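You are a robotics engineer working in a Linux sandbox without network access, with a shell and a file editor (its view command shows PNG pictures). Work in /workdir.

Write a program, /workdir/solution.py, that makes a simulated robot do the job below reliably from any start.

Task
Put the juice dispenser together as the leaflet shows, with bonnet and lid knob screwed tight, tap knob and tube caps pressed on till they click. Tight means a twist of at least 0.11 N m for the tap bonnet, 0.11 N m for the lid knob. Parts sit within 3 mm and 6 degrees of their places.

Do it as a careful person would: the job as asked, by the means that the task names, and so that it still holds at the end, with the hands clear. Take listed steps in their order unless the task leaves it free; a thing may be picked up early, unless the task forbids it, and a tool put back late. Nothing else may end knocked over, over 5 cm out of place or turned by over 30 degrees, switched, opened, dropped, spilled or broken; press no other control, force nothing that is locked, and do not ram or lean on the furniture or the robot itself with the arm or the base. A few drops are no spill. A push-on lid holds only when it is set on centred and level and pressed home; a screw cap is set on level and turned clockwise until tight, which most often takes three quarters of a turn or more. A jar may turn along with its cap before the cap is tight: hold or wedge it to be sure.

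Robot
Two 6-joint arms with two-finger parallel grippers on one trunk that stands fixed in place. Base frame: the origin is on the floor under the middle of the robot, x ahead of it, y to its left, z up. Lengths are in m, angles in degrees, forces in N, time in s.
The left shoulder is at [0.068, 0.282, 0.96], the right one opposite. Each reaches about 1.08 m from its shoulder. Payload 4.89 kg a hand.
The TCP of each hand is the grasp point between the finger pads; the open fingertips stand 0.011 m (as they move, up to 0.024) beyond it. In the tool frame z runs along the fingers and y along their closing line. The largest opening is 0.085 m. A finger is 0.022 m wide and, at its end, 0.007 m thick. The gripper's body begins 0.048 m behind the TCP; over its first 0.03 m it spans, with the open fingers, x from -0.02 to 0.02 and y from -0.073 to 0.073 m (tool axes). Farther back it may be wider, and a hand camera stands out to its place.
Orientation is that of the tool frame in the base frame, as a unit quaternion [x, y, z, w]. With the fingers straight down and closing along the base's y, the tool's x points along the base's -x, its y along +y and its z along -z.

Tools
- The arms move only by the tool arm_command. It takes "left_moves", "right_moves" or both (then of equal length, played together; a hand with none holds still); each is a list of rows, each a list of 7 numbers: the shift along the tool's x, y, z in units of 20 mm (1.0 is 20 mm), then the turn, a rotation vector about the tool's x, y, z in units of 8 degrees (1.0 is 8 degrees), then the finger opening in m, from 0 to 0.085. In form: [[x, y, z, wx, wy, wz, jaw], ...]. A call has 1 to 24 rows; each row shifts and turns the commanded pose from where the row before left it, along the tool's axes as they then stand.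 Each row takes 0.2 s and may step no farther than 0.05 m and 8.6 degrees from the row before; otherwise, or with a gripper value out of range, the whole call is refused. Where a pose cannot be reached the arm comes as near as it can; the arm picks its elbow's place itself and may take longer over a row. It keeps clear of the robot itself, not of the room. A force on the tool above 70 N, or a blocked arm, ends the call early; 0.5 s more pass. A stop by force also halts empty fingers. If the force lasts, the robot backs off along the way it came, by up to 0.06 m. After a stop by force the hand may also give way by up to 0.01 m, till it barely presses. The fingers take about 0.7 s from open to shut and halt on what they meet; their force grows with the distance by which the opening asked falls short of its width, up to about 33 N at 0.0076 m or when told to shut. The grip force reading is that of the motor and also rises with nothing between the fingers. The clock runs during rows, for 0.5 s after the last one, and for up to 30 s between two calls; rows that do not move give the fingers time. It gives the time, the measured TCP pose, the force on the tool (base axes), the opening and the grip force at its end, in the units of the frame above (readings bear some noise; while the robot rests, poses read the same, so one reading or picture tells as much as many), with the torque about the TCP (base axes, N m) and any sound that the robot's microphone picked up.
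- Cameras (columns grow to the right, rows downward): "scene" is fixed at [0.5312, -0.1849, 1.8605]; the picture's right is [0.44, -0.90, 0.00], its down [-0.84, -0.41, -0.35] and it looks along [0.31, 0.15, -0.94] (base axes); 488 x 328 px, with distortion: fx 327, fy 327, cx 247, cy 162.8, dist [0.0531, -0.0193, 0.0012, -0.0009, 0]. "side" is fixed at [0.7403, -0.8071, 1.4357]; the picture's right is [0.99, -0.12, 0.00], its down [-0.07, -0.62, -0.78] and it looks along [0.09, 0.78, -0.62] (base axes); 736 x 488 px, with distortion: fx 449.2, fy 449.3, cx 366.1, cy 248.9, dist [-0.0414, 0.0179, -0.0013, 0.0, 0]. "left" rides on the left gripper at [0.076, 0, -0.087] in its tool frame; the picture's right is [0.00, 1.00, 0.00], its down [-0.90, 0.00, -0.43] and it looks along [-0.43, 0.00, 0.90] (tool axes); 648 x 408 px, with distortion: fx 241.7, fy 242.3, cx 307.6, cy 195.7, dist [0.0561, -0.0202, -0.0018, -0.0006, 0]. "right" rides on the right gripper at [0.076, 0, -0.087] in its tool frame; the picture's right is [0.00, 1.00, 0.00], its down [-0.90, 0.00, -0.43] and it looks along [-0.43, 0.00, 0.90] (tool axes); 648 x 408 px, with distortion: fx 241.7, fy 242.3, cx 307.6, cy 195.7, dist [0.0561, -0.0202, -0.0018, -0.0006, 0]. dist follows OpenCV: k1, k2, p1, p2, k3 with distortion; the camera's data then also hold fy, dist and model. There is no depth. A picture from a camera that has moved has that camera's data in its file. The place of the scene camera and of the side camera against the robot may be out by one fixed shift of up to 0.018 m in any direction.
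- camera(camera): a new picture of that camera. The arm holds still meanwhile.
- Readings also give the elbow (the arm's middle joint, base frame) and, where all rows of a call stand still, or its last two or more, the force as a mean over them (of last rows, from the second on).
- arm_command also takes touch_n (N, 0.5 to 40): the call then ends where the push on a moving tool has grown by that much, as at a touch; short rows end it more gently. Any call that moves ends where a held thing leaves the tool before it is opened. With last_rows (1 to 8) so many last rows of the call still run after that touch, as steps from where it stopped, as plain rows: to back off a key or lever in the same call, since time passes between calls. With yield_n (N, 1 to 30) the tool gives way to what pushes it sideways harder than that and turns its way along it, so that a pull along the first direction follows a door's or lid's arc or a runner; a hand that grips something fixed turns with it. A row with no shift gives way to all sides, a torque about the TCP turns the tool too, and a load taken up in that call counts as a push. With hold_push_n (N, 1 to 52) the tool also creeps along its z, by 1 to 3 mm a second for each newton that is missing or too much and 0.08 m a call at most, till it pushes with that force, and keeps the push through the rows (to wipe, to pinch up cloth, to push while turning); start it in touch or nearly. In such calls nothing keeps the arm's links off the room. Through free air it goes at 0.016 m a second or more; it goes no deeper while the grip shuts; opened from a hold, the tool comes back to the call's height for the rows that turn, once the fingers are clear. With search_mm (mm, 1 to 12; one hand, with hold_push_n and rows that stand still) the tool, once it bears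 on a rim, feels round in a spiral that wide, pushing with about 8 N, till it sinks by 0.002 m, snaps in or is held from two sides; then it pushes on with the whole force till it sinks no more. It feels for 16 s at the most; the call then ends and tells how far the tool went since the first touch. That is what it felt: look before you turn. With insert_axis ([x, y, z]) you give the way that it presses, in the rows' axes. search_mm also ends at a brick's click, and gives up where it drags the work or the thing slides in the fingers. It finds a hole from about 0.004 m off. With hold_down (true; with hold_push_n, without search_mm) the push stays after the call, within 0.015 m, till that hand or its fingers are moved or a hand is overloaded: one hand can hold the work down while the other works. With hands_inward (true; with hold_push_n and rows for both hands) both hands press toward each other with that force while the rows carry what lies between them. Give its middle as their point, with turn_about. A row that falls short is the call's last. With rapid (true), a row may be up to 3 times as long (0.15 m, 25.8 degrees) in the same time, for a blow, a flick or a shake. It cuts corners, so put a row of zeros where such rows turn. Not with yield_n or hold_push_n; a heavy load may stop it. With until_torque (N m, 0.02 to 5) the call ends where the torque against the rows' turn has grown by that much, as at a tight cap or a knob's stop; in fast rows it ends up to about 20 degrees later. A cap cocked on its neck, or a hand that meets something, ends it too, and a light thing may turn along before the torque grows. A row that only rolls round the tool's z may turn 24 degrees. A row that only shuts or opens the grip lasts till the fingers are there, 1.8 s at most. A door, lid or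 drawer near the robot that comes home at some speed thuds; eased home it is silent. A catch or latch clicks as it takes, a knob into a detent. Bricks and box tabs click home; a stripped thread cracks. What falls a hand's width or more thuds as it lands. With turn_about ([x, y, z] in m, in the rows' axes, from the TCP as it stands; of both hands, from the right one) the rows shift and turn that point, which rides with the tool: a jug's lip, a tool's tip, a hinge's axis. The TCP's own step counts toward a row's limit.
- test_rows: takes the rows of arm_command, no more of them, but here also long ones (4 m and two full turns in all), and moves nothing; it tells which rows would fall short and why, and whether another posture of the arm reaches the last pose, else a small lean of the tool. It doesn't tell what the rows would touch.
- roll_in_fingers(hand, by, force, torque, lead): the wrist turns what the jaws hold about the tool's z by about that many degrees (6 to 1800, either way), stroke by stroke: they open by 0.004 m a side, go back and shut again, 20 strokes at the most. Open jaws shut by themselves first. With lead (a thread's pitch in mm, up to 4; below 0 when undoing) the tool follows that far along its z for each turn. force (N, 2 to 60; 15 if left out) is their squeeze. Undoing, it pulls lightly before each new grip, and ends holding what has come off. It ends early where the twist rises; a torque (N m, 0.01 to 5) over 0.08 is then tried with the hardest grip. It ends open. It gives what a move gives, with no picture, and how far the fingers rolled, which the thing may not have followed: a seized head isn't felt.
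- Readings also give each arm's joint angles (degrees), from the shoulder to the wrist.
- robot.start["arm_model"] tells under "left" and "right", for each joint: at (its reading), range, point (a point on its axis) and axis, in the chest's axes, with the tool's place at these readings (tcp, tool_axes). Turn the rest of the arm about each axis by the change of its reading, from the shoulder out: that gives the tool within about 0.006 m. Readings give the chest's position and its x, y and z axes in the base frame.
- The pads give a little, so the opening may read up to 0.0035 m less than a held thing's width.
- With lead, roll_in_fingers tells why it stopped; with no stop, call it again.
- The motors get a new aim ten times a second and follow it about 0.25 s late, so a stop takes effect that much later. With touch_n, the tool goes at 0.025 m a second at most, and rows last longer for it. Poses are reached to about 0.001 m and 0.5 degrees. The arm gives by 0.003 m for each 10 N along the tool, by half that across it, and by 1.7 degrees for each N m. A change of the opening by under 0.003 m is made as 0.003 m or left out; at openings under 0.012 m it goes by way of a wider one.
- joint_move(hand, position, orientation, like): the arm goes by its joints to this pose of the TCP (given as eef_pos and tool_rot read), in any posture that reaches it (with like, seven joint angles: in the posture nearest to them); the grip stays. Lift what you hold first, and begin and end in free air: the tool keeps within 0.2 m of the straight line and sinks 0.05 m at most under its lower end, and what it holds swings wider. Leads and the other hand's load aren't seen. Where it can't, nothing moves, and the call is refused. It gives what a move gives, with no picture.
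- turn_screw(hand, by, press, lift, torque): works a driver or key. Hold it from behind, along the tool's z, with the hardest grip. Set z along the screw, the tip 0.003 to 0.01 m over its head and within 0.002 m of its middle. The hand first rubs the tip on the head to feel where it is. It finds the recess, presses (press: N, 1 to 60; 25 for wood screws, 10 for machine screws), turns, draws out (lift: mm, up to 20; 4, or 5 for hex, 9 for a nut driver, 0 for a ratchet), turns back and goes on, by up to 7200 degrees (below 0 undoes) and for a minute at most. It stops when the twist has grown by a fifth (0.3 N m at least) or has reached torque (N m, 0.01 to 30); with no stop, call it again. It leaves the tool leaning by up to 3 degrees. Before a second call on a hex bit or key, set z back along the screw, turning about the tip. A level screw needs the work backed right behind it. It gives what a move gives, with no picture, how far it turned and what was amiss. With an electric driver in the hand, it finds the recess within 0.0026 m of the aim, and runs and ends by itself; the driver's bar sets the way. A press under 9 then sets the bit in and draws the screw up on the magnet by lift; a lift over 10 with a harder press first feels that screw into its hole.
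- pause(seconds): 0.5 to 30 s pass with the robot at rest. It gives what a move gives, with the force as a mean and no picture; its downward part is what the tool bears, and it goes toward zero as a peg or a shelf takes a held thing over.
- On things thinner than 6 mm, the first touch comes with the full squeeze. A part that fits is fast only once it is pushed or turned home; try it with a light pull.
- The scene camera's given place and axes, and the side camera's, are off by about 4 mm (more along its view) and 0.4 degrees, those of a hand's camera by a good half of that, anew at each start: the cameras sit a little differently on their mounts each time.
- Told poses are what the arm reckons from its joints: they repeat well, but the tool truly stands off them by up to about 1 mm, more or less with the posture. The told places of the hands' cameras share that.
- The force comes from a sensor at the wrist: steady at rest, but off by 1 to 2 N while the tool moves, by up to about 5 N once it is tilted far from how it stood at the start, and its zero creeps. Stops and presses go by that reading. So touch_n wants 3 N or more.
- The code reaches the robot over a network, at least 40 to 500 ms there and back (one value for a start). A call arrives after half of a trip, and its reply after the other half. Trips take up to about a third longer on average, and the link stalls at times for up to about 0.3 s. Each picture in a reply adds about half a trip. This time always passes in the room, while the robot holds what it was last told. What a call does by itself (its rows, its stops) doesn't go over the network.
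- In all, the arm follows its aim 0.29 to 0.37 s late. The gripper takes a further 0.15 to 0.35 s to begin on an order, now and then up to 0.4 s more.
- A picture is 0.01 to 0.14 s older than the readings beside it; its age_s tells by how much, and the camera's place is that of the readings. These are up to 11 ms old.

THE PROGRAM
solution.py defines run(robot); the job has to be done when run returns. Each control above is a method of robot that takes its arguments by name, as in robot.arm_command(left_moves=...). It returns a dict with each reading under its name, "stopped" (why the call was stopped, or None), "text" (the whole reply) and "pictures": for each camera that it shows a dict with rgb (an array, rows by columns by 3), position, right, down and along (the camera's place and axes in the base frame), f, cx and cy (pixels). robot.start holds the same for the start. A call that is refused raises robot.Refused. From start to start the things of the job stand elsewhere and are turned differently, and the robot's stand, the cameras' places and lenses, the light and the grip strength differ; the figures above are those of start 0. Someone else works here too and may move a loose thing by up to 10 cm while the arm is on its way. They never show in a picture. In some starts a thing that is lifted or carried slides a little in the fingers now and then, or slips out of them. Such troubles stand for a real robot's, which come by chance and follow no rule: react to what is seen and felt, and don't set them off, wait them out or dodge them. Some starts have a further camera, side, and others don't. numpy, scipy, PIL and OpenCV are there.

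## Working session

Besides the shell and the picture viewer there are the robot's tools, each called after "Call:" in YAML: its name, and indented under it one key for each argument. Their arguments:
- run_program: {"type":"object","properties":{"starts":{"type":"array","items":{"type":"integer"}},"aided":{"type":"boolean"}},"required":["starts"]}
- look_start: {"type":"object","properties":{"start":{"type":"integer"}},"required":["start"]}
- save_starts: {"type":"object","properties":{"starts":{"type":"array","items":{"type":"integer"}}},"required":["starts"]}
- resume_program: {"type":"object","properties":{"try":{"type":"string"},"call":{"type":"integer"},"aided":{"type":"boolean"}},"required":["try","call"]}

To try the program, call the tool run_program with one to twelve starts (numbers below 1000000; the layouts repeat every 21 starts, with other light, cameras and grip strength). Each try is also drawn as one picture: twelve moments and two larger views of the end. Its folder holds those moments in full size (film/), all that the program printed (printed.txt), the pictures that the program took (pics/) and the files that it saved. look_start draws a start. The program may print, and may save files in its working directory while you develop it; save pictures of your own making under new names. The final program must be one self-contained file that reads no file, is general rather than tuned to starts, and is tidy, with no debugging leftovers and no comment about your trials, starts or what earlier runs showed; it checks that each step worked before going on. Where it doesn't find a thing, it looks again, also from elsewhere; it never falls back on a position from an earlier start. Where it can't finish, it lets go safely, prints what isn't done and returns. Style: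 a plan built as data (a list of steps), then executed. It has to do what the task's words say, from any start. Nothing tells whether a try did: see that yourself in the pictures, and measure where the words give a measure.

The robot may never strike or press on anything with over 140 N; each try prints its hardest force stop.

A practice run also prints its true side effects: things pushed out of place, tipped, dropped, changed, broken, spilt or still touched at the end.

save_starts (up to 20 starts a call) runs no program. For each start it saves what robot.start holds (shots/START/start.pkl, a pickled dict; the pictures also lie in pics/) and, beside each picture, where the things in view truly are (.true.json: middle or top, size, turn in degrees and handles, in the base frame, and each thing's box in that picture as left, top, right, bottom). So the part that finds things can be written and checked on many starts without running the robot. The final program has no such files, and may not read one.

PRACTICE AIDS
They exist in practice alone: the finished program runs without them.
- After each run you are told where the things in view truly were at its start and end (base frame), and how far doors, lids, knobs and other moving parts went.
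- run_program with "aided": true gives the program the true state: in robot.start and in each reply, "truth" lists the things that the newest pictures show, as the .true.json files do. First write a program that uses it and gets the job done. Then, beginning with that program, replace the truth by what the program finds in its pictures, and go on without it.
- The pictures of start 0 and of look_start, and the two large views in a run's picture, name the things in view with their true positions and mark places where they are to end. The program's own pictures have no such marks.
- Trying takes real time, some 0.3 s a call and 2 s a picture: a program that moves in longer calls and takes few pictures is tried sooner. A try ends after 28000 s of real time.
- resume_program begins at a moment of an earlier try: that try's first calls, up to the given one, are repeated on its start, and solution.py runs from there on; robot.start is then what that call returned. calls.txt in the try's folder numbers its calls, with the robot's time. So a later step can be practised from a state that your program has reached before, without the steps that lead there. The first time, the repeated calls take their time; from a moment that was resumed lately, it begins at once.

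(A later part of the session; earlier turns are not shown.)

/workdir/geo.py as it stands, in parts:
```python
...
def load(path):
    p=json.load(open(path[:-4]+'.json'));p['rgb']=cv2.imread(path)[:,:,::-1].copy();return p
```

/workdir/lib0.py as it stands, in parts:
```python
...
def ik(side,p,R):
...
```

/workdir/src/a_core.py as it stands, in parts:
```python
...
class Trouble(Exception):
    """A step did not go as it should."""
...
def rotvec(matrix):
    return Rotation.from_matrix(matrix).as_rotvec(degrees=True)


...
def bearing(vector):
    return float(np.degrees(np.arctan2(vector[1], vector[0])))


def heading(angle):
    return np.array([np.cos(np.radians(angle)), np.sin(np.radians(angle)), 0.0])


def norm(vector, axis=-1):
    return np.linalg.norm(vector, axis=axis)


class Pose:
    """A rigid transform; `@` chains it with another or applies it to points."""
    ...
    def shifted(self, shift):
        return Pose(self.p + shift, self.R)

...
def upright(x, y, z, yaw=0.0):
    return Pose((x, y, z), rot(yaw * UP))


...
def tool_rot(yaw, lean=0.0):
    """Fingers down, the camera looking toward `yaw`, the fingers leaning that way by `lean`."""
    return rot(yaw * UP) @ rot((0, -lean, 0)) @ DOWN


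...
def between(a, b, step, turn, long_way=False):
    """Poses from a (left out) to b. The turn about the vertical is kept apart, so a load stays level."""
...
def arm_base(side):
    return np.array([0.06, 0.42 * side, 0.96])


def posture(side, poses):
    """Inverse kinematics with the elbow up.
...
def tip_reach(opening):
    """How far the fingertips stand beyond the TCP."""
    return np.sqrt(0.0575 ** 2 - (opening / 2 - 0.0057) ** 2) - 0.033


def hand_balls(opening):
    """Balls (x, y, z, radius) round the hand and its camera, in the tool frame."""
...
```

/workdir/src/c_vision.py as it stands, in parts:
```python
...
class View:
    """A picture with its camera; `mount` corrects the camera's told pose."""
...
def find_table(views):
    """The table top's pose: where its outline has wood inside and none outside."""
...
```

```bash
cd /workdir && cat > src/b_shapes.py <<'E'
# ---------------------------------------------------------------- the parts' shapes

@dataclass
class Solid:
    """An upright cylinder or box in a part's frame (mm), hollow if it has a wall."""
    z0: float
    z1: float
    r: float = 0.0
    half: tuple = (0.0, 0.0)
    at: tuple = (0.0, 0.0)
    wall: float = 0.0
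    edges: str = "top foot side"
    opaque: bool = True

    def distance(self, points):
        """Signed distance of points in the part's frame (m)."""
        q = np.abs(points[..., :2] / MM - self.at) - self.half
        flat = norm(np.maximum(q, 0)) + np.minimum(q.max(-1), 0) - self.r
        if self.wall:
            flat = np.maximum(flat, -flat - self.wall)
        high = np.abs(points[..., 2] / MM - (self.z0 + self.z1) / 2) - (self.z1 - self.z0) / 2
        return (np.hypot(np.maximum(flat, 0), np.maximum(high, 0)) + np.minimum(np.maximum(flat, high), 0)) * MM


# Each frame lies in the middle of the part's foot (stand and tank: on the tank's axis), x toward the front.
SHAPES = {
    "stand": [Solid(0, 8, half=(128.5, 85), at=(43.5, 0)), Solid(8, 12, half=(32, 54), at=(126, 0), wall=2.5),
              Solid(8, 105, 57.5), Solid(105, 112, 82), Solid(112, 126, 82, wall=5.6)],
    "pan": [Solid(0, 20, half=(28, 50), wall=2.5), Solid(0, 2.5, half=(28, 50), edges="")],
    "grate": [Solid(11, 14, half=(24.5, 46.5)), Solid(14, 31, half=(11, 1.5), at=(0, 44.5)),
              Solid(14, 31, half=(11, 1.5), at=(0, -44.5))],
    "tank": [Solid(0, 135, 75, wall=3, opaque=False), Solid(3, 20, 24, at=(0, 35), wall=3),
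             Solid(3, 20, 20, at=(0, -35), wall=3), Solid(10, 45, 15, at=(125, 0), wall=4),
             Solid(15, 30, half=(18, 7), at=(93, 0))],
    "plunger": [Solid(0, 24, 10), Solid(24, 58, 3)],
    "bonnet": [Solid(0, 16, 20, wall=16.5)],
    "tap knob": [Solid(0, 14, 8.5), Solid(14, 26, 12.5)],
    "ice tube": [Solid(0, 112, 20, wall=3)],
    "infuser": [Solid(0, 112, 16, wall=3)],
    "ice cap": [Solid(0, 15, 23.5)],
    "infuser cap": [Solid(0, 15, 19.5)],
    "lid": [Solid(0, 12, 77), Solid(12, 26, 14), Solid(26, 38, 3)],
    "lid knob": [Solid(0, 17, 11), Solid(17, 29, 17)],
    "leaflet": [Solid(-3, 0, half=(150, 212), at=(150, 0))],
}


def distance_to(name, pose, points):
    local = pose.inv() @ points
    return np.min([solid.distance(local) for solid in SHAPES[name]], 0)


def load_balls(name):
    """Balls round a part, in its own frame."""
    balls = []
    for solid in SHAPES[name]:
        size = np.array([solid.half[0] + solid.r, solid.half[1] + solid.r, (solid.z1 - solid.z0) / 2])
        radius = np.clip(size.min(), 4, 12)
        inner = np.maximum(size - radius, 0)
        for z in np.linspace(-inner[2], inner[2], 1 + int(np.ceil(inner[2] / 12))):
            count = 1 + int(np.ceil(inner[:2].max() / 4))
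            for a in np.linspace(0, 360, count, endpoint=False) if solid.r else ():
                balls.append([*(solid.at + inner[0] * heading(a)[:2]), z + solid.z0 + size[2], radius])
            for i, j in product((-1, 0, 1), repeat=2) if not solid.r else ():
                balls.append([*(solid.at + inner[:2] * (i, j)), z + solid.z0 + size[2], radius])
    return np.unique(np.array(balls), axis=0) * MM


E
cat > src/d_motion.py <<'E'
# ---------------------------------------------------------------- the room and the arms

class Room:
    """Where the table and the things on it are."""

    def __init__(self, table):
        self.table = table
        self.things = {}

    def clearance(self, balls, skip=()):
        """For each row of balls, the smallest gap to the table, the walls and the things."""
        centres, radii = balls[..., :3], balls[..., 3]
        local = self.table.inv() @ centres
        gap = np.minimum(TABLE_HALF[0] + 0.02 - local[..., 0], TABLE_HALF[1] + 0.24 + local[..., 1])
        if "table" not in skip:
            gap = np.minimum(gap, local[..., 2])
        for name, pose in self.things.items():
            if name not in skip:
                near = norm(centres - pose.p) < (0.55 if name == "leaflet" else 0.32)
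                gap[near] = np.minimum(gap[near], distance_to(name, pose, centres[near]))
        return (gap - radii).min(-1)


class Arm:
    def __init__(self, robot, name, room):
        self.robot, self.name, self.room = robot, name, room
        self.side = 1 if name == "left" else -1
        self.home = Pose((0.42, 0.33 * self.side, 1.08), tool_rot(0))
        self.other = None
        self.mount = Pose()
        self.jaw = OPEN
        self.load = None
        self.read(robot.start)

    def read(self, reply):
        self.reply = reply
        self.pose = Pose(reply[self.name + "_eef_pos"], Rotation.from_quat(reply[self.name + "_tool_rot"]).as_matrix())
        self.force = np.array(reply[self.name + "_contact_force"], float)
        self.torque = np.array(reply[self.name + "_torque"], float)
        self.width = reply[self.name + "_gripper_width"]
        return reply

    def send(self, rows, **options):
        moves = {self.name + "_moves": [[float(v) for v in row] for row in rows]}
        return self.read(self.robot.arm_command(**moves, **options))

    def rows(self, poses):
        rows, last = [], self.pose
        for pose in poses:
            step = last.inv() @ pose
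            rows.append([*step.p / 0.02, *rotvec(step.R) / 8, self.jaw])
            last = pose
        return rows

    def follow(self, poses, **options):
        for k in range(0, len(poses), 24):
            if self.send(self.rows(poses[k:k + 24]), **options)["stopped"]:
                break
        return self.reply

    def line(self, goal, step=0.04, **options):
        return self.follow(between(self.pose, goal, step, 8), **options)

    def look(self):
        return View(self.robot.camera(camera=self.name)["pictures"][self.name], self.mount, self.width)

    def reaches(self, poses, spare=0.008):
        reach, bend, roll, _ = posture(self.side, poses)
        return (reach > spare) & (np.abs(roll) < 170) & (bend > 20) & (bend < 160)

    def gaps(self, poses, opening=None, skip=(), load=None):
        """The smallest gap of arm, hand and load to anything else, for each pose."""
        balls = hand_balls(self.jaw if opening is None else opening)
        if load:
            held = load_balls(load[0])
            balls = np.vstack([balls, np.c_[load[1] @ held[:, :3], held[:, 3]]])
            skip = (*skip, load[0])
        hand = np.array([np.c_[pose @ balls[:, :3], balls[:, 3]] for pose in poses])
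        return self.room.clearance(np.concatenate([hand, posture(self.side, poses)[3]], 1), skip)

    def within_reach(self, pose, height):
        """The pose at that height, drawn toward the shoulder as far as it needs to be."""
        inward = heading(bearing(arm_base(self.side) - pose.p))
        tries = [Pose((*pose.p[:2], height) + d * inward, pose.R) for d in np.arange(0, 0.3, 0.01)]
        return tries[int(np.argmax(self.reaches(tries)))]

    def route(self, start, goal, margin=0.02):
        """Legs of a free way from start to goal, as low and as direct as can be; None if there is none."""
        ends = self.gaps([start, goal], load=self.load) - 0.003
        for detour, height in product((False, True), (None, *np.arange(0.80, 1.26, 0.04))):
            stops = [start, goal]
            if height is not None:
                if height < min(start.p[2], goal.p[2]):
                    continue
                stops[1:1] = [self.within_reach(pose, max(height, pose.p[2])) for pose in (start, goal)]
            if detour:
                middle = Pose((start.p + goal.p) / 2, start.R)
                back = middle.shifted(0.22 * heading(bearing(arm_base(self.side) - middle.p)))
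                stops.insert(len(stops) // 2, back if height is None else self.within_reach(back, height))
            legs = []
            for a, b in zip(stops, stops[1:]):
                if norm(a.p - b.p) < 1e-4 and norm(rotvec(a.R.T @ b.R)) < 0.1:
                    continue
                for long_way in (False, True):
                    poses = between(a, b, 0.015, 6, long_way)
                    roll = posture(self.side, [a] + poses)[2]
                    if np.abs(np.diff(roll)).max() < 90:
                        break
                at = np.array([pose.p for pose in poses])
                wanted = np.min([np.full(len(at), margin), ends[0] + 0.3 * norm(at - start.p),
                                 ends[1] + 0.3 * norm(at - goal.p)], 0)
                if not self.reaches(poses, 0.002).all() or (self.gaps(poses, load=self.load) < wanted).any():
                    break
                legs.append((b, long_way))
            else:
                return legs
        return None

    def travel(self, goal):
        legs = self.route(self.pose, goal)
        if legs is None:
            raise Trouble(f"the {self.name} arm finds no free way")
        for stop, long_way in legs:
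            if self.follow(between(self.pose, stop, 0.045, 8.3, long_way))["stopped"]:
                raise Trouble(f"the {self.name} arm was stopped on its way: {self.reply['stopped']}")

    def park(self):
        if norm(self.pose.p - self.home.p) > 0.02:
            self.travel(self.home)


E
cat > src/x_dev.py <<'E'
import pickle
np.set_printoptions(precision=4, suppress=True, linewidth=200)
TRUE_NAMES = {"juice dispenser stand": "stand", "drip pan": "pan", "drip grate": "grate", "juice tank": "tank", "tap plunger": "plunger",
    "ice tube": "ice tube", "fruit infuser": "infuser", "tank lid": "lid", "tap bonnet": "bonnet", "tap knob": "tap knob",
    "ice tube cap": "ice cap", "fruit infuser cap": "infuser cap", "lid knob": "lid knob", "juice dispenser leaflet": "leaflet"}
def true_poses(truth):
    out = {}
    for t in truth:
        n = TRUE_NAMES.get(t["name"])
        if n is None: continue
        yaw = t["yaw"] - 90
        P = upright(*t["centre"][:2], t["foot_top_z"][0], yaw)
        if n == "stand": P = P @ Pose((-0.0435, 0, 0))
        if n == "tank": P = P @ Pose((-0.0325, 0, 0))
        if n == "leaflet":
            P = upright(*t["centre"][:2], 0.75, t["yaw"] + 90) @ Pose((-0.085, 0, 0), rot((0, -56, 0)))
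        P.true_tilt = t["tilt"]
        out[n] = P
    return out
E
cat > src/y_data.py <<'E'
SURVEY = [(-0.30, 0.42, 0), (-0.30, 0.13, 0), (-0.10, 0.12, 0), (-0.08, 0.22, -70), (-0.08, 0.40, 0), (-0.08, 0.42, 70)]
def lean_to_reach(arm, p, yaw):
    toward = bearing(p - arm_base(arm.side))
    for lean in range(0, 50, 4):
        R = rot(lean * heading(toward - 90)) @ tool_rot(yaw)
        if arm.reaches([Pose(p, R)], 0.015)[0]: return Pose(p, R)
def run(robot):
    S = robot.start
    table = find_table([View(p, None, OPEN if c in ("left", "right") else None) for c, p in S["pictures"].items() if c != "side"])
    room = Room(table)
    arms = [Arm(robot, n, room) for n in ("left", "right")]
    log = []
    def snap(cam, tag, arm=None):
        o = robot.camera(camera=cam); p = dict(o["pictures"][cam]); p["rgb"] = cv2.imencode(".png", p["rgb"])[1]
        log.append(dict(cam=cam, tag=tag, pic=p, truth=o["truth"], tool=None if arm is None else (arm.pose.p, arm.pose.R), width=None if arm is None else arm.width))
        return o
    for a in arms: a.park()
    seen = true_poses(S["truth"]); seen.update(true_poses(snap("scene", "scene")["truth"]))
    for a in arms:
        for x, y, yaw in SURVEY:
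            P = lean_to_reach(a, table @ (x, y * a.side, 0.28), table.yaw + yaw * a.side)
            a.travel(P); seen.update(true_poses(snap(a.name, "survey", a)["truth"]))
        a.park()
    room.things = seen
    print(list(seen))
    for a in arms:
        for n, T in list(seen.items()):
            if n == "leaflet": continue
            d = [norm((T.p - arm_base(s))[:2]) for s in (a.side, -a.side)]
            if d[0] > d[1]: continue
            spots = [(0, 0, max(s.z1 for s in SHAPES[n]) * MM)]
            if n == "stand": spots.append((0.126, 0, 0.03))
            if n == "tank": spots.append((0.125, 0, 0.06))
            for spot in spots:
                done = 0
                toward = bearing(T.p - arm_base(a.side))
                for yaws in ((0, 20, -20, 40, -40), (90, -90, 140, -140, 60, -60)):
                    for lean, yaw, h in product((0, 10, 20, 30, 40), yaws, (0.045, 0.07, 0.1)):
                        R = rot(lean * heading(toward - 90)) @ tool_rot(toward + yaw)
                        P = Pose(seen[n] @ spot - h * R[:, 2], R)
                        if a.reaches([P], 0.012)[0] and a.gaps([P])[0] > 0.02 and a.route(a.pose, P) is not None:
                            a.travel(P); e = [(a.pose.p - P.p) * 1000, rotvec(a.pose.R @ P.R.T)]
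                            if n in ("pan", "bonnet"):
                                for k in range(2): a.line(P); e += [(a.pose.p - P.p) * 1000, rotvec(a.pose.R @ P.R.T)]
                                print(n, *[x.round(2) for x in e])
                            seen.update(true_poses(snap(a.name, n, a)["truth"])); break
                    else: print("no view", n)
        a.park()
    pickle.dump(log, open("data.pkl", "wb"))
E
cat > build.sh <<'E'
#!/bin/bash
# usage: build.sh [extra dev files...]
cd /workdir; cat src/[a-w]_*.py > solution.py; for f in "$@"; do cat src/$f.py >> solution.py; done; python3 -m py_compile solution.py
E
chmod +x build.sh; ./build.sh x_dev y_data
python3 - <<'E'
exec(open('solution.py').read())
from lib0 import ik
for side,n in((1,'left'),(-1,'right')):
    P=Pose((0.7,0.1*side,0.9),tool_rot(30,20));print(ik(n,P.p,P.R),posture(side,[P])[:3])
    print(posture(side,[Pose((0.6023, 0.3174*side, 1.0327),tool_rot(0))])[3][0][[0,2,5,6]])
E
```

```text
(array([ 20.9752,  33.1074,   0.    ,  89.4466, 135.462 , 105.4089,  49.2216]), np.float64(0.23604650449369524)) (array([0.236]), array([105.4089]), array([49.2216]))
[[0.6023 0.3174 1.2747 0.055 ]
 [0.5025 0.3116 1.2747 0.055 ]
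 [0.4945 0.4483 1.2747 0.058 ]
 [0.118  0.4234 1.381  0.075 ]]
(array([ 13.8935,  29.6682,   0.    ,  97.1447, 146.0868,  84.5553, -15.1813]), np.float64(0.2758467379568339)) (array([0.2758]), array([84.5553]), array([15.1813]))
[[ 0.6023 -0.3174  1.2747  0.055 ]
 [ 0.5025 -0.3116  1.2747  0.055 ]
 [ 0.4945 -0.4483  1.2747  0.058 ]
 [ 0.118  -0.4234  1.381   0.075 ]]
```

Call:
run_program:
  starts: [4]
  aided: true

```text
start 4: the program ran to its end; ended at 178 s after 108 calls; force stops 0; side effects: none; picture: runs/007_start4/film.png
truly, at the start (base frame, m): juice dispenser stand middle [0.951, 0.032, 0.803], turned 92.0 degrees; drip pan middle [0.671, 0.019, 0.75], turned 107.0 degrees; drip grate middle [0.76, -0.365, 0.756], turned -80.0 degrees; juice tank middle [0.954, 0.249, 0.807], turned 94.0 degrees; tap plunger middle [0.696, -0.218, 0.769], turned -168.0 degrees; ice tube middle [0.797, 0.321, 0.796], turned 166.0 degrees; fruit infuser middle [0.725, 0.369, 0.796], turned -58.0 degrees; tank lid middle [0.884, -0.204, 0.759], turned -86.0 degrees; tap bonnet middle [0.763, 0.051, 0.748], turned 65.0 degrees; tap knob middle [0.884, 0.46, 0.753], turned 116.0 degrees; ice tube cap middle [0.678, 0.522, 0.747], turned -18.0 degrees; fruit infuser cap middle [0.807, 0.404, 0.747], turned 176.0 degrees; lid knob middle [0.743, -0.12, 0.754], turned 179.0 degrees
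truly, at the end (base frame, m): juice dispenser stand middle [0.951, 0.032, 0.803], turned 92.0 degrees; drip pan middle [0.671, 0.019, 0.75], turned 107.0 degrees; drip grate middle [0.76, -0.365, 0.756], turned -80.0 degrees; juice tank middle [0.954, 0.249, 0.807], turned 94.0 degrees; tap plunger middle [0.696, -0.218, 0.769], turned -168.0 degrees; ice tube middle [0.797, 0.321, 0.796], turned 166.0 degrees; fruit infuser middle [0.725, 0.369, 0.796], turned -58.0 degrees; tank lid middle [0.884, -0.204, 0.759], turned -86.0 degrees; tap bonnet middle [0.763, 0.051, 0.748], turned 65.0 degrees; tap knob middle [0.884, 0.46, 0.753], turned 116.0 degrees; ice tube cap middle [0.678, 0.522, 0.747], turned -18.0 degrees; fruit infuser cap middle [0.807, 0.404, 0.747], turned 176.0 degrees; lid knob middle [0.743, -0.12, 0.754], turned 179.0 degrees
['stand', 'pan', 'grate', 'tank', 'plunger', 'ice tube', 'infuser', 'lid', 'bonnet', 'tap knob', 'ice cap', 'infuser cap', 'lid knob', 'leaflet']
no view stand
no view stand
pan [-0.8  0.2  0.1] [ 0.11 -0.03 -0.08] [ 0.8 -0.1  0. ] [ 0.11 -0.03 -0.08] [-0.4  0.  -0.4] [-0.08  0.14  0.39]
pan [-0.6 -0.2 -0.8] [-0.26 -0.01 -0.01] [0.6 0.3 0.6] [ 0.2   0.11 -0.01] [-0.8  0.1  0.2] [-0.26 -0.01 -0.01]
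bonnet [-0.7  0.   0.6] [ 0.11 -0.03  0.04] [ 0.4  0.4 -0.9] [ 0.08 -0.14  0.15] [ 0.3 -0.7  0.2] [-0.08  0.14 -0.21]
bonnet [ 0.4 -0.1 -0.4] [ 0.09  0.24 -0.02] [ 0.2 -0.3  0.8] [-0.46 -0.05  0.44] [-0.5  0.5 -0.5] [ 0.48 -0.18 -0.25]
```

```bash
cd /workdir && ls runs/007_start4 && cat > src/y_servo.py <<'E'
def run(robot):
    room = Room(upright(0.96,0,0.74)); a = Arm(robot, "right", room)
    P = Pose((0.68,-0.3,0.85), tool_rot(0)); a.line(P); p0 = a.pose
    def show(t, d=(0,0,0)): print(t, ((a.pose.p-p0.p-d)*1000).round(1), rotvec(a.pose.R@p0.R.T).round(2), a.force, a.reply["clock"])
    Z=[0]*6+[0.085]
    for k in range(4): a.send([Z]); show("zero")
    a.read(robot.pause(seconds=1)); show("pause")
    for k in range(2): a.send([Z]*4); show("zero4")
    for k in range(6): a.send([[-0.025,0,0,0,0,0,0.085]]); show("x.5", (0.0005*(k+1),0,0))
    for k in range(6): a.send([[0.25,0,0,0,0,0,0.085]]); show("x-5", (0.003-0.005*(k+1),0,0))
    for k in range(4): a.send([[0,0,0.25,0,0,0,0.085]]*2); show("z-10", (-0.027,0,-0.01*(k+1)))
    a.jaw=0.02
    for k in range(2):
        a.line(Pose((0.66,-0.3,0.78),P.R)); a.line(Pose((0.66,-0.3,0.75),P.R),step=(0.002,0.01)[k],touch_n=4); print(a.pose.p, a.force, a.width, tip_reach(a.width), a.reply["clock"])
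        a.send([[0]*6+[0.02]]*3);print(a.pose.p, a.force)
        a.send([[0]*6+[0.02]]*5,hold_push_n=10);print(a.pose.p, a.force, a.reply["text"].split("\n")[0:1], a.reply.keys()-robot.start.keys())
        a.send([[0]*6+[0.02]]*3);print(a.pose.p, a.force)
    a.line(P)
E
./build.sh x_dev y_servo
```

```text
calls.txt
data.pkl
film
film.png
pics
printed.txt
solution.py
```

Call:
run_program:
  starts: [4]

```text
start 4: the program ran to its end; ended at 49 s after 35 calls; force stops 0; side effects: none; picture: runs/008_start4/film.png
truly, at the start (base frame, m): juice dispenser stand middle [0.951, 0.032, 0.803], turned 92.0 degrees; drip pan middle [0.671, 0.019, 0.75], turned 107.0 degrees; drip grate middle [0.76, -0.365, 0.756], turned -80.0 degrees; juice tank middle [0.954, 0.249, 0.807], turned 94.0 degrees; tap plunger middle [0.696, -0.218, 0.769], turned -168.0 degrees; ice tube middle [0.797, 0.321, 0.796], turned 166.0 degrees; fruit infuser middle [0.725, 0.369, 0.796], turned -58.0 degrees; tank lid middle [0.884, -0.204, 0.759], turned -86.0 degrees; tap bonnet middle [0.763, 0.051, 0.748], turned 65.0 degrees; tap knob middle [0.884, 0.46, 0.753], turned 116.0 degrees; ice tube cap middle [0.678, 0.522, 0.747], turned -18.0 degrees; fruit infuser cap middle [0.807, 0.404, 0.747], turned 176.0 degrees; lid knob middle [0.743, -0.12, 0.754], turned 179.0 degrees
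truly, at the end (base frame, m): juice dispenser stand middle [0.951, 0.032, 0.803], turned 92.0 degrees; drip pan middle [0.671, 0.019, 0.75], turned 107.0 degrees; drip grate middle [0.76, -0.365, 0.756], turned -80.0 degrees; juice tank middle [0.954, 0.249, 0.807], turned 94.0 degrees; tap plunger middle [0.696, -0.218, 0.769], turned -168.0 degrees; ice tube middle [0.797, 0.321, 0.796], turned 166.0 degrees; fruit infuser middle [0.725, 0.369, 0.796], turned -58.0 degrees; tank lid middle [0.884, -0.204, 0.759], turned -86.0 degrees; tap bonnet middle [0.763, 0.051, 0.748], turned 65.0 degrees; tap knob middle [0.884, 0.46, 0.753], turned 116.0 degrees; ice tube cap middle [0.678, 0.522, 0.747], turned -18.0 degrees; fruit infuser cap middle [0.807, 0.404, 0.747], turned 176.0 degrees; lid knob middle [0.743, -0.12, 0.754], turned 179.0 degrees
zero [0.  0.1 0. ] [-0.11 -0.23  0.  ] [0.1 0.7 0.1] 3.6
zero [0.  0.1 0. ] [-0.11 -0.23  0.  ] [0.3 0.8 0.1] 4.7
zero [0.  0.1 0. ] [-0.11 -0.23  0.  ] [0.2 0.9 0.4] 5.8
zero [0.  0.1 0. ] [-0.11 -0.23  0.  ] [0.2 0.6 0.3] 6.8
pause [0.  0.1 0. ] [-0.11 -0.23  0.  ] [0.2 1.1 0.4] 8.5
zero4 [0.  0.1 0. ] [-0.11 -0.23  0.  ] [0.2 0.7 0.3] 10.2
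zero4 [0.  0.1 0. ] [-0.11 -0.23  0.  ] [0.2 0.7 0.1] 11.9
x.5 [-0.5  0.1  0. ] [-0.11 -0.23  0.  ] [0.2 0.9 0.1] 13.0
x.5 [-0.3 -0.4  0. ] [-0.11 -0.11  0.  ] [ 0.7 -0.1  0.4] 14.1
x.5 [-0.8 -0.2  0.2] [-0.11 -0.23  0.  ] [ 0.3 -0.5  0.3] 15.2
x.5 [ 0.1 -0.4  0.3] [-0.11 -0.23  0.  ] [ 0.7  0.4 -0.2] 16.3
x.5 [-0.5 -0.4  0.2] [-0.11 -0.23  0.  ] [0.5 0.6 0. ] 17.4
x.5 [-0.2  0.2  0.3] [-0.11 -0.23  0.  ] [ 0.3 -0.3 -0.4] 18.6
x-5 [-0.3 -0.1  0.1] [-0.11 -0.23  0.  ] [-0.1  0.  -0.1] 19.6
x-5 [-0.  -0.4  0. ] [-0.11 -0.23  0.  ] [0.9 0.1 0. ] 20.7
x-5 [ 0.2 -0.1  0.5] [-0.11 -0.23  0.  ] [ 0.8 -0.2 -0.3] 21.8
x-5 [-0.1 -0.3 -0.3] [-0.11 -0.23  0.  ] [1.1 0.  0.3] 23.0
x-5 [-0.2 -0.3  0. ] [-0.11 -0.23  0.  ] [ 0.7 -0.1  0. ] 24.1
x-5 [-0.3 -0.2  0.1] [-0.11 -0.23  0.  ] [ 0.1 -0.1 -0.3] 25.2
z-10 [-0.3 -0.1 -0. ] [-0.11 -0.11  0.  ] [0.3 0.3 0.4] 26.5
z-10 [-0.2  0.1  0.3] [-0.11 -0.23  0.  ] [ 0.4  0.1 -0.1] 27.8
z-10 [-0.4 -0.2  0.5] [-0.11 -0.11  0.  ] [ 0.6 -0.6  0. ] 29.1
z-10 [-0.3  0.   0.6] [-0.11 -0.11  0.  ] [-0.1  0.   0.4] 30.4
[ 0.6601 -0.3001  0.7638] [0.3 0.  0.8] 0.0204 0.024323642591866056 35.2
[ 0.6602 -0.3001  0.7638] [ 0.7  0.5 -0.1]
[ 0.6601 -0.3001  0.7638] [-2.1 -0.1  9.7] ['clock: 38.6'] {'left_mean force', 'right_mean force', "right joints allow a turn about the tool's z of"}
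[ 0.6601 -0.3001  0.7638] [-2.  -0.2 10. ]
[ 0.6602 -0.3001  0.7638] [0.6 0.  1. ] 0.0204 0.024323642591866056 42.9
[ 0.6601 -0.3     0.7638] [0.3 0.  0.7]
[ 0.6602 -0.2997  0.7636] [-2.1 -0.4  9.6] ['clock: 46.3'] {'left_mean force', 'right_mean force', "right joints allow a turn about the tool's z of"}
[ 0.6602 -0.2996  0.7636] [-2.6  0.   9.5]
```

```bash
cd /workdir && python3 - <<'E'
s=open('src/d_motion.py').read()
s=s.replace('''        self.read(robot.start)
''','''        self.read(robot.start)
        self.aim = self.pose
''')
s=s.replace('''        return self.read(self.robot.arm_command(**moves, **options))
''','''        self.read(self.robot.arm_command(**moves, **options))
        for row in rows:
            self.aim = self.aim @ Pose(0.02 * np.array(row[:3]), rot(8 * np.array(row[3:6])))
        off, turn = self.pose.p - self.aim.p, rotvec(self.pose.R @ self.aim.R.T)
        share = 1.0 if self.reply["stopped"] or norm(off) > 0.001 or norm(turn) > 0.6 else 0.3
        self.aim = Pose(self.aim.p + share * off, rot(share * turn) @ self.aim.R)
        return self.reply
''')
s=s.replace("rows, last = [], self.pose","rows, last = [], self.aim").replace("between(self.pose,","between(self.aim,").replace("self.route(self.pose, goal)","self.route(self.aim, goal)")
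open('src/d_motion.py','w').write(s)
s=open('src/y_data.py').read()
a=s.index('                            if n in ("pan"');b=s.index('                            seen.update(true_poses(snap(a.name, n')
s=s[:a]+s[b:]
s=s.replace("    print(list(seen))\n","").replace('print("no view", n)','pass').replace("a.pose, P)","a.aim, P)")
open('src/y_data.py','w').write(s)
E
./build.sh x_dev y_data
```

```text
(no output)
```

Call:
run_program:
  starts: [42,43,44,45,47,48,49,50,51,52]
  aided: true

```text
start 42: the program ran to its end; ended at 204 s after 112 calls; force stops 0; side effects: none; picture: runs/009_start42/film.png
truly, at the start (base frame, m): juice dispenser stand middle [0.852, -0.007, 0.803], turned -89.0 degrees; drip pan middle [0.733, -0.386, 0.75], turned 119.0 degrees; drip grate middle [0.941, -0.382, 0.756], turned -4.0 degrees; juice tank middle [0.83, 0.199, 0.807], turned 85.0 degrees; tap plunger middle [0.706, -0.208, 0.769], turned 74.0 degrees; ice tube middle [1.006, 0.322, 0.796], turned 8.0 degrees; fruit infuser middle [0.862, 0.47, 0.796], turned 44.0 degrees; tank lid middle [0.922, -0.235, 0.759], turned -65.0 degrees; tap bonnet middle [0.665, 0.24, 0.748], turned 170.0 degrees; tap knob middle [0.664, 0.038, 0.753], turned 99.0 degrees; ice tube cap middle [0.717, 0.328, 0.747], turned -77.0 degrees; fruit infuser cap middle [0.643, 0.301, 0.747], turned -76.0 degrees; lid knob middle [0.854, -0.417, 0.754], turned 80.0 degrees
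truly, at the end (base frame, m): juice dispenser stand middle [0.852, -0.007, 0.803], turned -89.0 degrees; drip pan middle [0.733, -0.386, 0.75], turned 119.0 degrees; drip grate middle [0.941, -0.382, 0.756], turned -4.0 degrees; juice tank middle [0.83, 0.199, 0.807], turned 85.0 degrees; tap plunger middle [0.706, -0.208, 0.769], turned 74.0 degrees; ice tube middle [1.006, 0.322, 0.796], turned 8.0 degrees; fruit infuser middle [0.862, 0.47, 0.796], turned 44.0 degrees; tank lid middle [0.922, -0.235, 0.759], turned -65.0 degrees; tap bonnet middle [0.665, 0.24, 0.748], turned 170.0 degrees; tap knob middle [0.664, 0.038, 0.753], turned 99.0 degrees; ice tube cap middle [0.717, 0.328, 0.747], turned -77.0 degrees; fruit infuser cap middle [0.643, 0.301, 0.747], turned -76.0 degrees; lid knob middle [0.854, -0.417, 0.754], turned 80.0 degrees

start 43: the program ran to its end; ended at 194 s after 113 calls; force stops 0; side effects: none; picture: runs/009_start43/film.png
truly, at the start (base frame, m): juice dispenser stand middle [0.778, -0.258, 0.803], turned 78.0 degrees; drip pan middle [0.62, -0.419, 0.75], turned -22.0 degrees; drip grate middle [0.611, -0.685, 0.756], turned 36.0 degrees; juice tank middle [0.869, -0.073, 0.807], turned 67.0 degrees; tap plunger middle [0.714, -0.002, 0.769], turned -94.0 degrees; ice tube middle [0.832, 0.077, 0.796], turned 68.0 degrees; fruit infuser middle [0.691, -0.097, 0.796], turned 173.0 degrees; tank lid middle [0.761, -0.553, 0.759], turned -20.0 degrees; tap bonnet middle [0.674, 0.073, 0.748], turned -10.0 degrees; tap knob middle [0.701, 0.136, 0.753], turned 14.0 degrees; ice tube cap middle [0.961, 0.171, 0.747], turned -171.0 degrees; fruit infuser cap middle [0.756, 0.289, 0.747], turned 71.0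 degrees; lid knob middle [0.627, -0.54, 0.754], turned -163.0 degrees
truly, at the end (base frame, m): juice dispenser stand middle [0.778, -0.258, 0.803], turned 78.0 degrees; drip pan middle [0.62, -0.419, 0.75], turned -22.0 degrees; drip grate middle [0.611, -0.685, 0.756], turned 36.0 degrees; juice tank middle [0.869, -0.073, 0.807], turned 67.0 degrees; tap plunger middle [0.714, -0.002, 0.769], turned -94.0 degrees; ice tube middle [0.832, 0.077, 0.796], turned 68.0 degrees; fruit infuser middle [0.691, -0.097, 0.796], turned 173.0 degrees; tank lid middle [0.761, -0.553, 0.759], turned -20.0 degrees; tap bonnet middle [0.674, 0.073, 0.748], turned -10.0 degrees; tap knob middle [0.701, 0.136, 0.753], turned 14.0 degrees; ice tube cap middle [0.961, 0.171, 0.747], turned -171.0 degrees; fruit infuser cap middle [0.756, 0.289, 0.747], turned 71.0 degrees; lid knob middle [0.627, -0.54, 0.754], turned -163.0 degrees

start 44: the program ran to its end; ended at 185 s after 118 calls; force stops 0; side effects: none; picture: runs/009_start44/film.png
truly, at the start (base frame, m): juice dispenser stand middle [0.774, 0.222, 0.803], turned -74.0 degrees; drip pan middle [0.671, 0.02, 0.75], turned 99.0 degrees; drip grate middle [0.787, -0.195, 0.756], turned -78.0 degrees; juice tank middle [0.79, 0.459, 0.807], turned -79.0 degrees; tap plunger middle [0.721, 0.34, 0.769], turned -38.0 degrees; ice tube middle [0.892, 0.61, 0.796], turned -1.0 degrees; fruit infuser middle [0.708, 0.632, 0.796], turned -134.0 degrees; tank lid middle [0.836, 0.014, 0.759], turned -61.0 degrees; tap bonnet middle [0.604, 0.668, 0.748], turned -150.0 degrees; tap knob middle [0.611, 0.366, 0.753], turned -92.0 degrees; ice tube cap middle [0.607, 0.575, 0.747], turned -110.0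 degrees; fruit infuser cap middle [0.876, 0.705, 0.747], turned 110.0 degrees; lid knob middle [0.9, -0.179, 0.754], turned -180.0 degrees
truly, at the end (base frame, m): juice dispenser stand middle [0.774, 0.222, 0.803], turned -74.0 degrees; drip pan middle [0.671, 0.02, 0.75], turned 99.0 degrees; drip grate middle [0.787, -0.195, 0.756], turned -78.0 degrees; juice tank middle [0.79, 0.459, 0.807], turned -79.0 degrees; tap plunger middle [0.721, 0.34, 0.769], turned -38.0 degrees; ice tube middle [0.892, 0.61, 0.796], turned -1.0 degrees; fruit infuser middle [0.708, 0.632, 0.796], turned -134.0 degrees; tank lid middle [0.836, 0.014, 0.759], turned -61.0 degrees; tap bonnet middle [0.604, 0.668, 0.748], turned -150.0 degrees; tap knob middle [0.611, 0.366, 0.753], turned -92.0 degrees; ice tube cap middle [0.607, 0.575, 0.747], turned -110.0 degrees; fruit infuser cap middle [0.876, 0.705, 0.747], turned 110.0 degrees; lid knob middle [0.9, -0.179, 0.754], turned -180.0 degrees

start 45: the program ran to its end; ended at 178 s after 105 calls; force stops 0; side effects: none; picture: runs/009_start45/film.png
truly, at the start (base frame, m): juice dispenser stand middle [0.795, 0.14, 0.803], turned -73.0 degrees; drip pan middle [0.909, -0.278, 0.75], turned 129.0 degrees; drip grate middle [0.698, -0.102, 0.756], turned 109.0 degrees; juice tank middle [0.805, 0.352, 0.807], turned -80.0 degrees; tap plunger middle [0.622, 0.389, 0.769], turned -119.0 degrees; ice tube middle [0.723, 0.662, 0.796], turned 56.0 degrees; fruit infuser middle [1.011, 0.412, 0.796], turned 33.0 degrees; tank lid middle [0.868, -0.081, 0.759], turned -117.0 degrees; tap bonnet middle [0.588, 0.441, 0.748], turned 86.0 degrees; tap knob middle [0.673, 0.479, 0.753], turned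 53.0 degrees; ice tube cap middle [0.821, 0.582, 0.747], turned 131.0 degrees; fruit infuser cap middle [0.564, 0.609, 0.747], turned 144.0 degrees; lid knob middle [0.766, -0.252, 0.754], turned -93.0 degrees
truly, at the end (base frame, m): juice dispenser stand middle [0.795, 0.14, 0.803], turned -73.0 degrees; drip pan middle [0.909, -0.278, 0.75], turned 129.0 degrees; drip grate middle [0.698, -0.102, 0.756], turned 109.0 degrees; juice tank middle [0.805, 0.352, 0.807], turned -80.0 degrees; tap plunger middle [0.622, 0.389, 0.769], turned -119.0 degrees; ice tube middle [0.723, 0.662, 0.796], turned 56.0 degrees; fruit infuser middle [1.011, 0.412, 0.796], turned 33.0 degrees; tank lid middle [0.868, -0.081, 0.759], turned -117.0 degrees; tap bonnet middle [0.588, 0.441, 0.748], turned 86.0 degrees; tap knob middle [0.673, 0.479, 0.753], turned 53.0 degrees; ice tube cap middle [0.821, 0.582, 0.747], turned 131.0 degrees; fruit infuser cap middle [0.564, 0.609, 0.747], turned 144.0 degrees; lid knob middle [0.766, -0.252, 0.754], turned -93.0 degrees

start 47: the program ran to its end; ended at 191 s after 112 calls; force stops 0; side effects: none; picture: runs/009_start47/film.png
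truly, at the start (base frame, m): juice dispenser stand middle [0.787, 0.143, 0.803], turned -91.0 degrees; drip pan middle [0.659, -0.105, 0.75], turned -150.0 degrees; drip grate middle [0.764, -0.227, 0.756], turned -164.0 degrees; juice tank middle [0.772, 0.346, 0.807], turned -93.0 degrees; tap plunger middle [0.624, 0.041, 0.769], turned -25.0 degrees; ice tube middle [0.923, 0.5, 0.796], turned -125.0 degrees; fruit infuser middle [0.666, 0.492, 0.796], turned -172.0 degrees; tank lid middle [0.83, -0.062, 0.759], turned -91.0 degrees; tap bonnet middle [0.616, 0.357, 0.748], turned -5.0 degrees; tap knob middle [0.96, 0.416, 0.753], turned 130.0 degrees; ice tube cap middle [0.603, 0.562, 0.747], turned -147.0 degrees; fruit infuser cap middle [0.848, 0.614, 0.747], turned -94.0 degrees; lid knob middle [0.744, -0.309, 0.754], turned -22.0 degrees
truly, at the end (base frame, m): juice dispenser stand middle [0.719, 0.171, 0.803], turned -91.0 degrees; drip pan middle [0.659, -0.105, 0.75], turned -150.0 degrees; drip grate middle [0.764, -0.227, 0.756], turned -164.0 degrees; juice tank middle [0.772, 0.346, 0.807], turned -93.0 degrees; tap plunger middle [0.624, 0.041, 0.769], turned -25.0 degrees; ice tube middle [0.923, 0.5, 0.796], turned -125.0 degrees; fruit infuser middle [0.666, 0.492, 0.796], turned -172.0 degrees; tank lid middle [0.83, -0.062, 0.759], turned -91.0 degrees; tap bonnet middle [0.616, 0.357, 0.748], turned -5.0 degrees; tap knob middle [0.96, 0.416, 0.753], turned 130.0 degrees; ice tube cap middle [0.603, 0.562, 0.747], turned -147.0 degrees; fruit infuser cap middle [0.848, 0.614, 0.747], turned -94.0 degrees; lid knob middle [0.744, -0.309, 0.754], turned -22.0 degrees

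start 48: the program ran to its end; ended at 218 s after 120 calls; force stops 0; side effects: none; picture: runs/009_start48/film.png
truly, at the start (base frame, m): juice dispenser stand middle [0.8, -0.079, 0.803], turned -96.0 degrees; drip pan middle [0.657, -0.236, 0.75], turned 86.0 degrees; drip grate middle [0.652, -0.396, 0.756], turned -148.0 degrees; juice tank middle [0.865, 0.124, 0.807], turned -94.0 degrees; tap plunger middle [1.013, 0.002, 0.769], turned -140.0 degrees; ice tube middle [1.002, -0.127, 0.796], turned -6.0 degrees; fruit infuser middle [0.803, 0.429, 0.796], turned -144.0 degrees; tank lid middle [0.835, -0.274, 0.759], turned -101.0 degrees; tap bonnet middle [0.722, 0.259, 0.748], turned -91.0 degrees; tap knob middle [0.732, 0.313, 0.753], turned -8.0 degrees; ice tube cap middle [0.937, 0.249, 0.747], turned 38.0 degrees; fruit infuser cap middle [0.705, 0.082, 0.747], turned -158.0 degrees; lid knob middle [0.783, -0.416, 0.754], turned -47.0 degrees
truly, at the end (base frame, m): juice dispenser stand middle [0.8, -0.079, 0.803], turned -96.0 degrees; drip pan middle [0.657, -0.236, 0.75], turned 86.0 degrees; drip grate middle [0.652, -0.396, 0.756], turned -148.0 degrees; juice tank middle [0.865, 0.124, 0.807], turned -94.0 degrees; tap plunger middle [1.013, 0.002, 0.769], turned -140.0 degrees; ice tube middle [1.002, -0.127, 0.796], turned -6.0 degrees; fruit infuser middle [0.803, 0.429, 0.796], turned -144.0 degrees; tank lid middle [0.835, -0.274, 0.759], turned -101.0 degrees; tap bonnet middle [0.722, 0.259, 0.748], turned -91.0 degrees; tap knob middle [0.732, 0.313, 0.753], turned -8.0 degrees; ice tube cap middle [0.937, 0.249, 0.747], turned 38.0 degrees; fruit infuser cap middle [0.705, 0.082, 0.747], turned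 -158.0 degrees; lid knob middle [0.783, -0.416, 0.754], turned -47.0 degrees

start 49: the program ran to its end; ended at 176 s after 112 calls; force stops 0; side effects: none; picture: runs/009_start49/film.png
truly, at the start (base frame, m): juice dispenser stand middle [0.814, -0.083, 0.803], turned -105.0 degrees; drip pan middle [0.65, -0.262, 0.75], turned -79.0 degrees; drip grate middle [0.727, -0.458, 0.756], turned -9.0 degrees; juice tank middle [0.822, 0.123, 0.807], turned -100.0 degrees; tap plunger middle [0.804, 0.33, 0.769], turned 109.0 degrees; ice tube middle [0.945, 0.289, 0.796], turned 76.0 degrees; fruit infuser middle [0.994, 0.134, 0.796], turned -147.0 degrees; tank lid middle [0.827, -0.318, 0.759], turned -165.0 degrees; tap bonnet middle [0.678, 0.201, 0.748], turned -156.0 degrees; tap knob middle [0.645, -0.077, 0.753], turned 82.0 degrees; ice tube cap middle [0.646, 0.12, 0.747], turned -60.0 degrees; fruit infuser cap middle [0.768, 0.261, 0.747], turned 149.0 degrees; lid knob middle [0.564, -0.311, 0.754], turned 89.0 degrees
truly, at the end (base frame, m): juice dispenser stand middle [0.814, -0.083, 0.803], turned -105.0 degrees; drip pan middle [0.65, -0.262, 0.75], turned -79.0 degrees; drip grate middle [0.727, -0.458, 0.756], turned -9.0 degrees; juice tank middle [0.822, 0.123, 0.807], turned -100.0 degrees; tap plunger middle [0.804, 0.33, 0.769], turned 109.0 degrees; ice tube middle [0.945, 0.289, 0.796], turned 76.0 degrees; fruit infuser middle [0.994, 0.134, 0.796], turned -147.0 degrees; tank lid middle [0.827, -0.318, 0.759], turned -165.0 degrees; tap bonnet middle [0.678, 0.201, 0.748], turned -156.0 degrees; tap knob middle [0.645, -0.077, 0.753], turned 82.0 degrees; ice tube cap middle [0.646, 0.12,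 0.747], turned -60.0 degrees; fruit infuser cap middle [0.768, 0.261, 0.747], turned 149.0 degrees; lid knob middle [0.564, -0.311, 0.754], turned 89.0 degrees

start 50: the program ran to its end; ended at 208 s after 109 calls; force stops 0; side effects: none; picture: runs/009_start50/film.png
truly, at the start (base frame, m): juice dispenser stand middle [0.814, 0.257, 0.803], turned -79.0 degrees; drip pan middle [0.71, 0.03, 0.75], turned 46.0 degrees; drip grate middle [0.756, -0.13, 0.756], turned 23.0 degrees; juice tank middle [0.853, 0.481, 0.807], turned 97.0 degrees; tap plunger middle [0.638, 0.285, 0.769], turned -36.0 degrees; ice tube middle [0.571, 0.526, 0.796], turned -37.0 degrees; fruit infuser middle [0.635, 0.47, 0.796], turned -93.0 degrees; tank lid middle [0.934, 0.037, 0.759], turned -64.0 degrees; tap bonnet middle [0.532, 0.677, 0.748], turned -79.0 degrees; tap knob middle [0.591, 0.666, 0.753], turned -54.0 degrees; ice tube cap middle [0.888, 0.702, 0.747], turned -22.0 degrees; fruit infuser cap middle [0.76, 0.629, 0.747], turned -138.0 degrees; lid knob middle [0.948, -0.177, 0.754], turned 159.0 degrees
truly, at the end (base frame, m): juice dispenser stand middle [0.814, 0.257, 0.803], turned -79.0 degrees; drip pan middle [0.71, 0.03, 0.75], turned 46.0 degrees; drip grate middle [0.756, -0.13, 0.756], turned 23.0 degrees; juice tank middle [0.853, 0.481, 0.807], turned 97.0 degrees; tap plunger middle [0.638, 0.285, 0.769], turned -36.0 degrees; ice tube middle [0.571, 0.526, 0.796], turned -37.0 degrees; fruit infuser middle [0.635, 0.47, 0.796], turned -93.0 degrees; tank lid middle [0.934, 0.037, 0.759], turned -64.0 degrees; tap bonnet middle [0.532, 0.677, 0.748], turned -79.0 degrees; tap knob middle [0.591, 0.666, 0.753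], turned -54.0 degrees; ice tube cap middle [0.888, 0.702, 0.747], turned -22.0 degrees; fruit infuser cap middle [0.76, 0.629, 0.747], turned -138.0 degrees; lid knob middle [0.948, -0.177, 0.754], turned 159.0 degrees

start 51: the program ran to its end; ended at 166 s after 109 calls; force stops 0; side effects: none; picture: runs/009_start51/film.png
truly, at the start (base frame, m): juice dispenser stand middle [0.83, -0.052, 0.803], turned -107.0 degrees; drip pan middle [0.646, -0.216, 0.75], turned 112.0 degrees; drip grate middle [0.751, -0.244, 0.756], turned -102.0 degrees; juice tank middle [0.904, 0.167, 0.807], turned -110.0 degrees; tap plunger middle [0.753, 0.214, 0.769], turned -178.0 degrees; ice tube middle [1.027, 0.281, 0.796], turned 69.0 degrees; fruit infuser middle [0.787, 0.394, 0.796], turned -93.0 degrees; tank lid middle [0.884, -0.281, 0.759], turned -1.0 degrees; tap bonnet middle [0.847, 0.323, 0.748], turned 12.0 degrees; tap knob middle [1.071, 0.213, 0.753], turned 155.0 degrees; ice tube cap middle [0.859, 0.456, 0.747], turned 106.0 degrees; fruit infuser cap middle [0.923, 0.376, 0.747], turned 169.0 degrees; lid knob middle [0.758, -0.44, 0.754], turned 14.0 degrees
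truly, at the end (base frame, m): juice dispenser stand middle [0.83, -0.052, 0.803], turned -107.0 degrees; drip pan middle [0.646, -0.216, 0.75], turned 112.0 degrees; drip grate middle [0.751, -0.244, 0.756], turned -102.0 degrees; juice tank middle [0.904, 0.167, 0.807], turned -110.0 degrees; tap plunger middle [0.753, 0.214, 0.769], turned -178.0 degrees; ice tube middle [1.027, 0.281, 0.796], turned 69.0 degrees; fruit infuser middle [0.787, 0.394, 0.796], turned -93.0 degrees; tank lid middle [0.884, -0.281, 0.759], turned -1.0 degrees; tap bonnet middle [0.847, 0.323, 0.748], turned 12.0 degrees; tap knob middle [1.071, 0.213, 0.753], turned 155.0 degrees; ice tube cap middle [0.859, 0.456, 0.747], turned 106.0 degrees; fruit infuser cap middle [0.923, 0.376, 0.747], turned 169.0 degrees; lid knob middle [0.758, -0.44, 0.754], turned 14.0 degrees

start 52: the program ran to its end; ended at 183 s after 116 calls; force stops 0; side effects: none; picture: runs/009_start52/film.png
truly, at the start (base frame, m): juice dispenser stand middle [0.837, -0.068, 0.803], turned -92.0 degrees; drip pan middle [0.719, -0.24, 0.75], turned 9.0 degrees; drip grate middle [0.821, -0.497, 0.756], turned -92.0 degrees; juice tank middle [0.833, 0.124, 0.807], turned -99.0 degrees; tap plunger middle [0.803, 0.378, 0.769], turned -11.0 degrees; ice tube middle [0.842, 0.284, 0.796], turned 165.0 degrees; fruit infuser middle [0.972, 0.067, 0.796], turned -6.0 degrees; tank lid middle [0.858, -0.331, 0.759], turned 84.0 degrees; tap bonnet middle [0.935, 0.302, 0.748], turned 32.0 degrees; tap knob middle [0.754, 0.288, 0.753], turned -113.0 degrees; ice tube cap middle [0.652, 0.057, 0.747], turned -155.0 degrees; fruit infuser cap middle [0.655, 0.177, 0.747], turned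 -100.0 degrees; lid knob middle [0.673, -0.355, 0.754], turned 63.0 degrees
truly, at the end (base frame, m): juice dispenser stand middle [0.837, -0.068, 0.803], turned -92.0 degrees; drip pan middle [0.719, -0.24, 0.75], turned 9.0 degrees; drip grate middle [0.821, -0.497, 0.756], turned -92.0 degrees; juice tank middle [0.833, 0.124, 0.807], turned -99.0 degrees; tap plunger middle [0.803, 0.378, 0.769], turned -11.0 degrees; ice tube middle [0.842, 0.284, 0.796], turned 165.0 degrees; fruit infuser middle [0.972, 0.067, 0.796], turned -6.0 degrees; tank lid middle [0.858, -0.331, 0.759], turned 84.0 degrees; tap bonnet middle [0.935, 0.302, 0.748], turned 32.0 degrees; tap knob middle [0.754, 0.288, 0.753], turned -113.0 degrees; ice tube cap middle [0.652, 0.057, 0.747], turned -155.0 degrees; fruit infuser cap middle [0.655, 0.177, 0.747], turned -100.0 degrees; lid knob middle [0.673, -0.355, 0.754], turned 63.0 degrees
```

```bash
cd /workdir
cat > dev.py <<'E'
import glob,pickle,time,sys,os
from PIL import Image, ImageDraw
for f in sorted(glob.glob('/workdir/src/[a-w]_*.py'))+['/workdir/src/x_dev.py']:
    exec(compile(open(f).read(),f,'exec'))
def dataset(path):
    log=pickle.load(open(path,'rb'))
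    for e in log: e['pic']['rgb']=cv2.imdecode(e['pic']['rgb'],1)
    return log
DATA=sorted(glob.glob('/workdir/runs/*/data.pkl'))
E
python3 - <<'E'
from dev import *
for h in('left','right'):
    M=[]
    for f in DATA[:5]:
        for e in dataset(f):
            if e['cam']==h:
                m=Pose(*e['tool']).inv()@View(e['pic']).told;M.append(np.r_[m.p*1000,rotvec(rot((0,0,-90))@rot((0,25.5,0))@m.R),e['width']*1000])
    M=np.array(M);print(h,M.mean(0),M.std(0))
med={}
for f in DATA:
    L=dataset(f)
    for h in('left','right'):
        ps=[e['pic'] for e in L if e['cam']==h and e['tag']=='survey'];p=dict(ps[0]);p['rgb']=np.mean([q['rgb'] for q in ps],0);med[f,h]=p
pickle.dump(med,open('v/med.pkl','wb'))
E
```

```text
left [ 76.1419  -0.0764 -87.9514  -0.0237  -0.0043   0.0139  85.2403] [0.1998 0.2433 0.3182 0.0709 0.0783 0.0804 0.0491]
right [ 74.5486   0.1645 -86.3549  -0.0306  -0.011    0.0134  85.2405] [0.2288 0.2573 0.2987 0.0797 0.0917 0.0771 0.0491]
```

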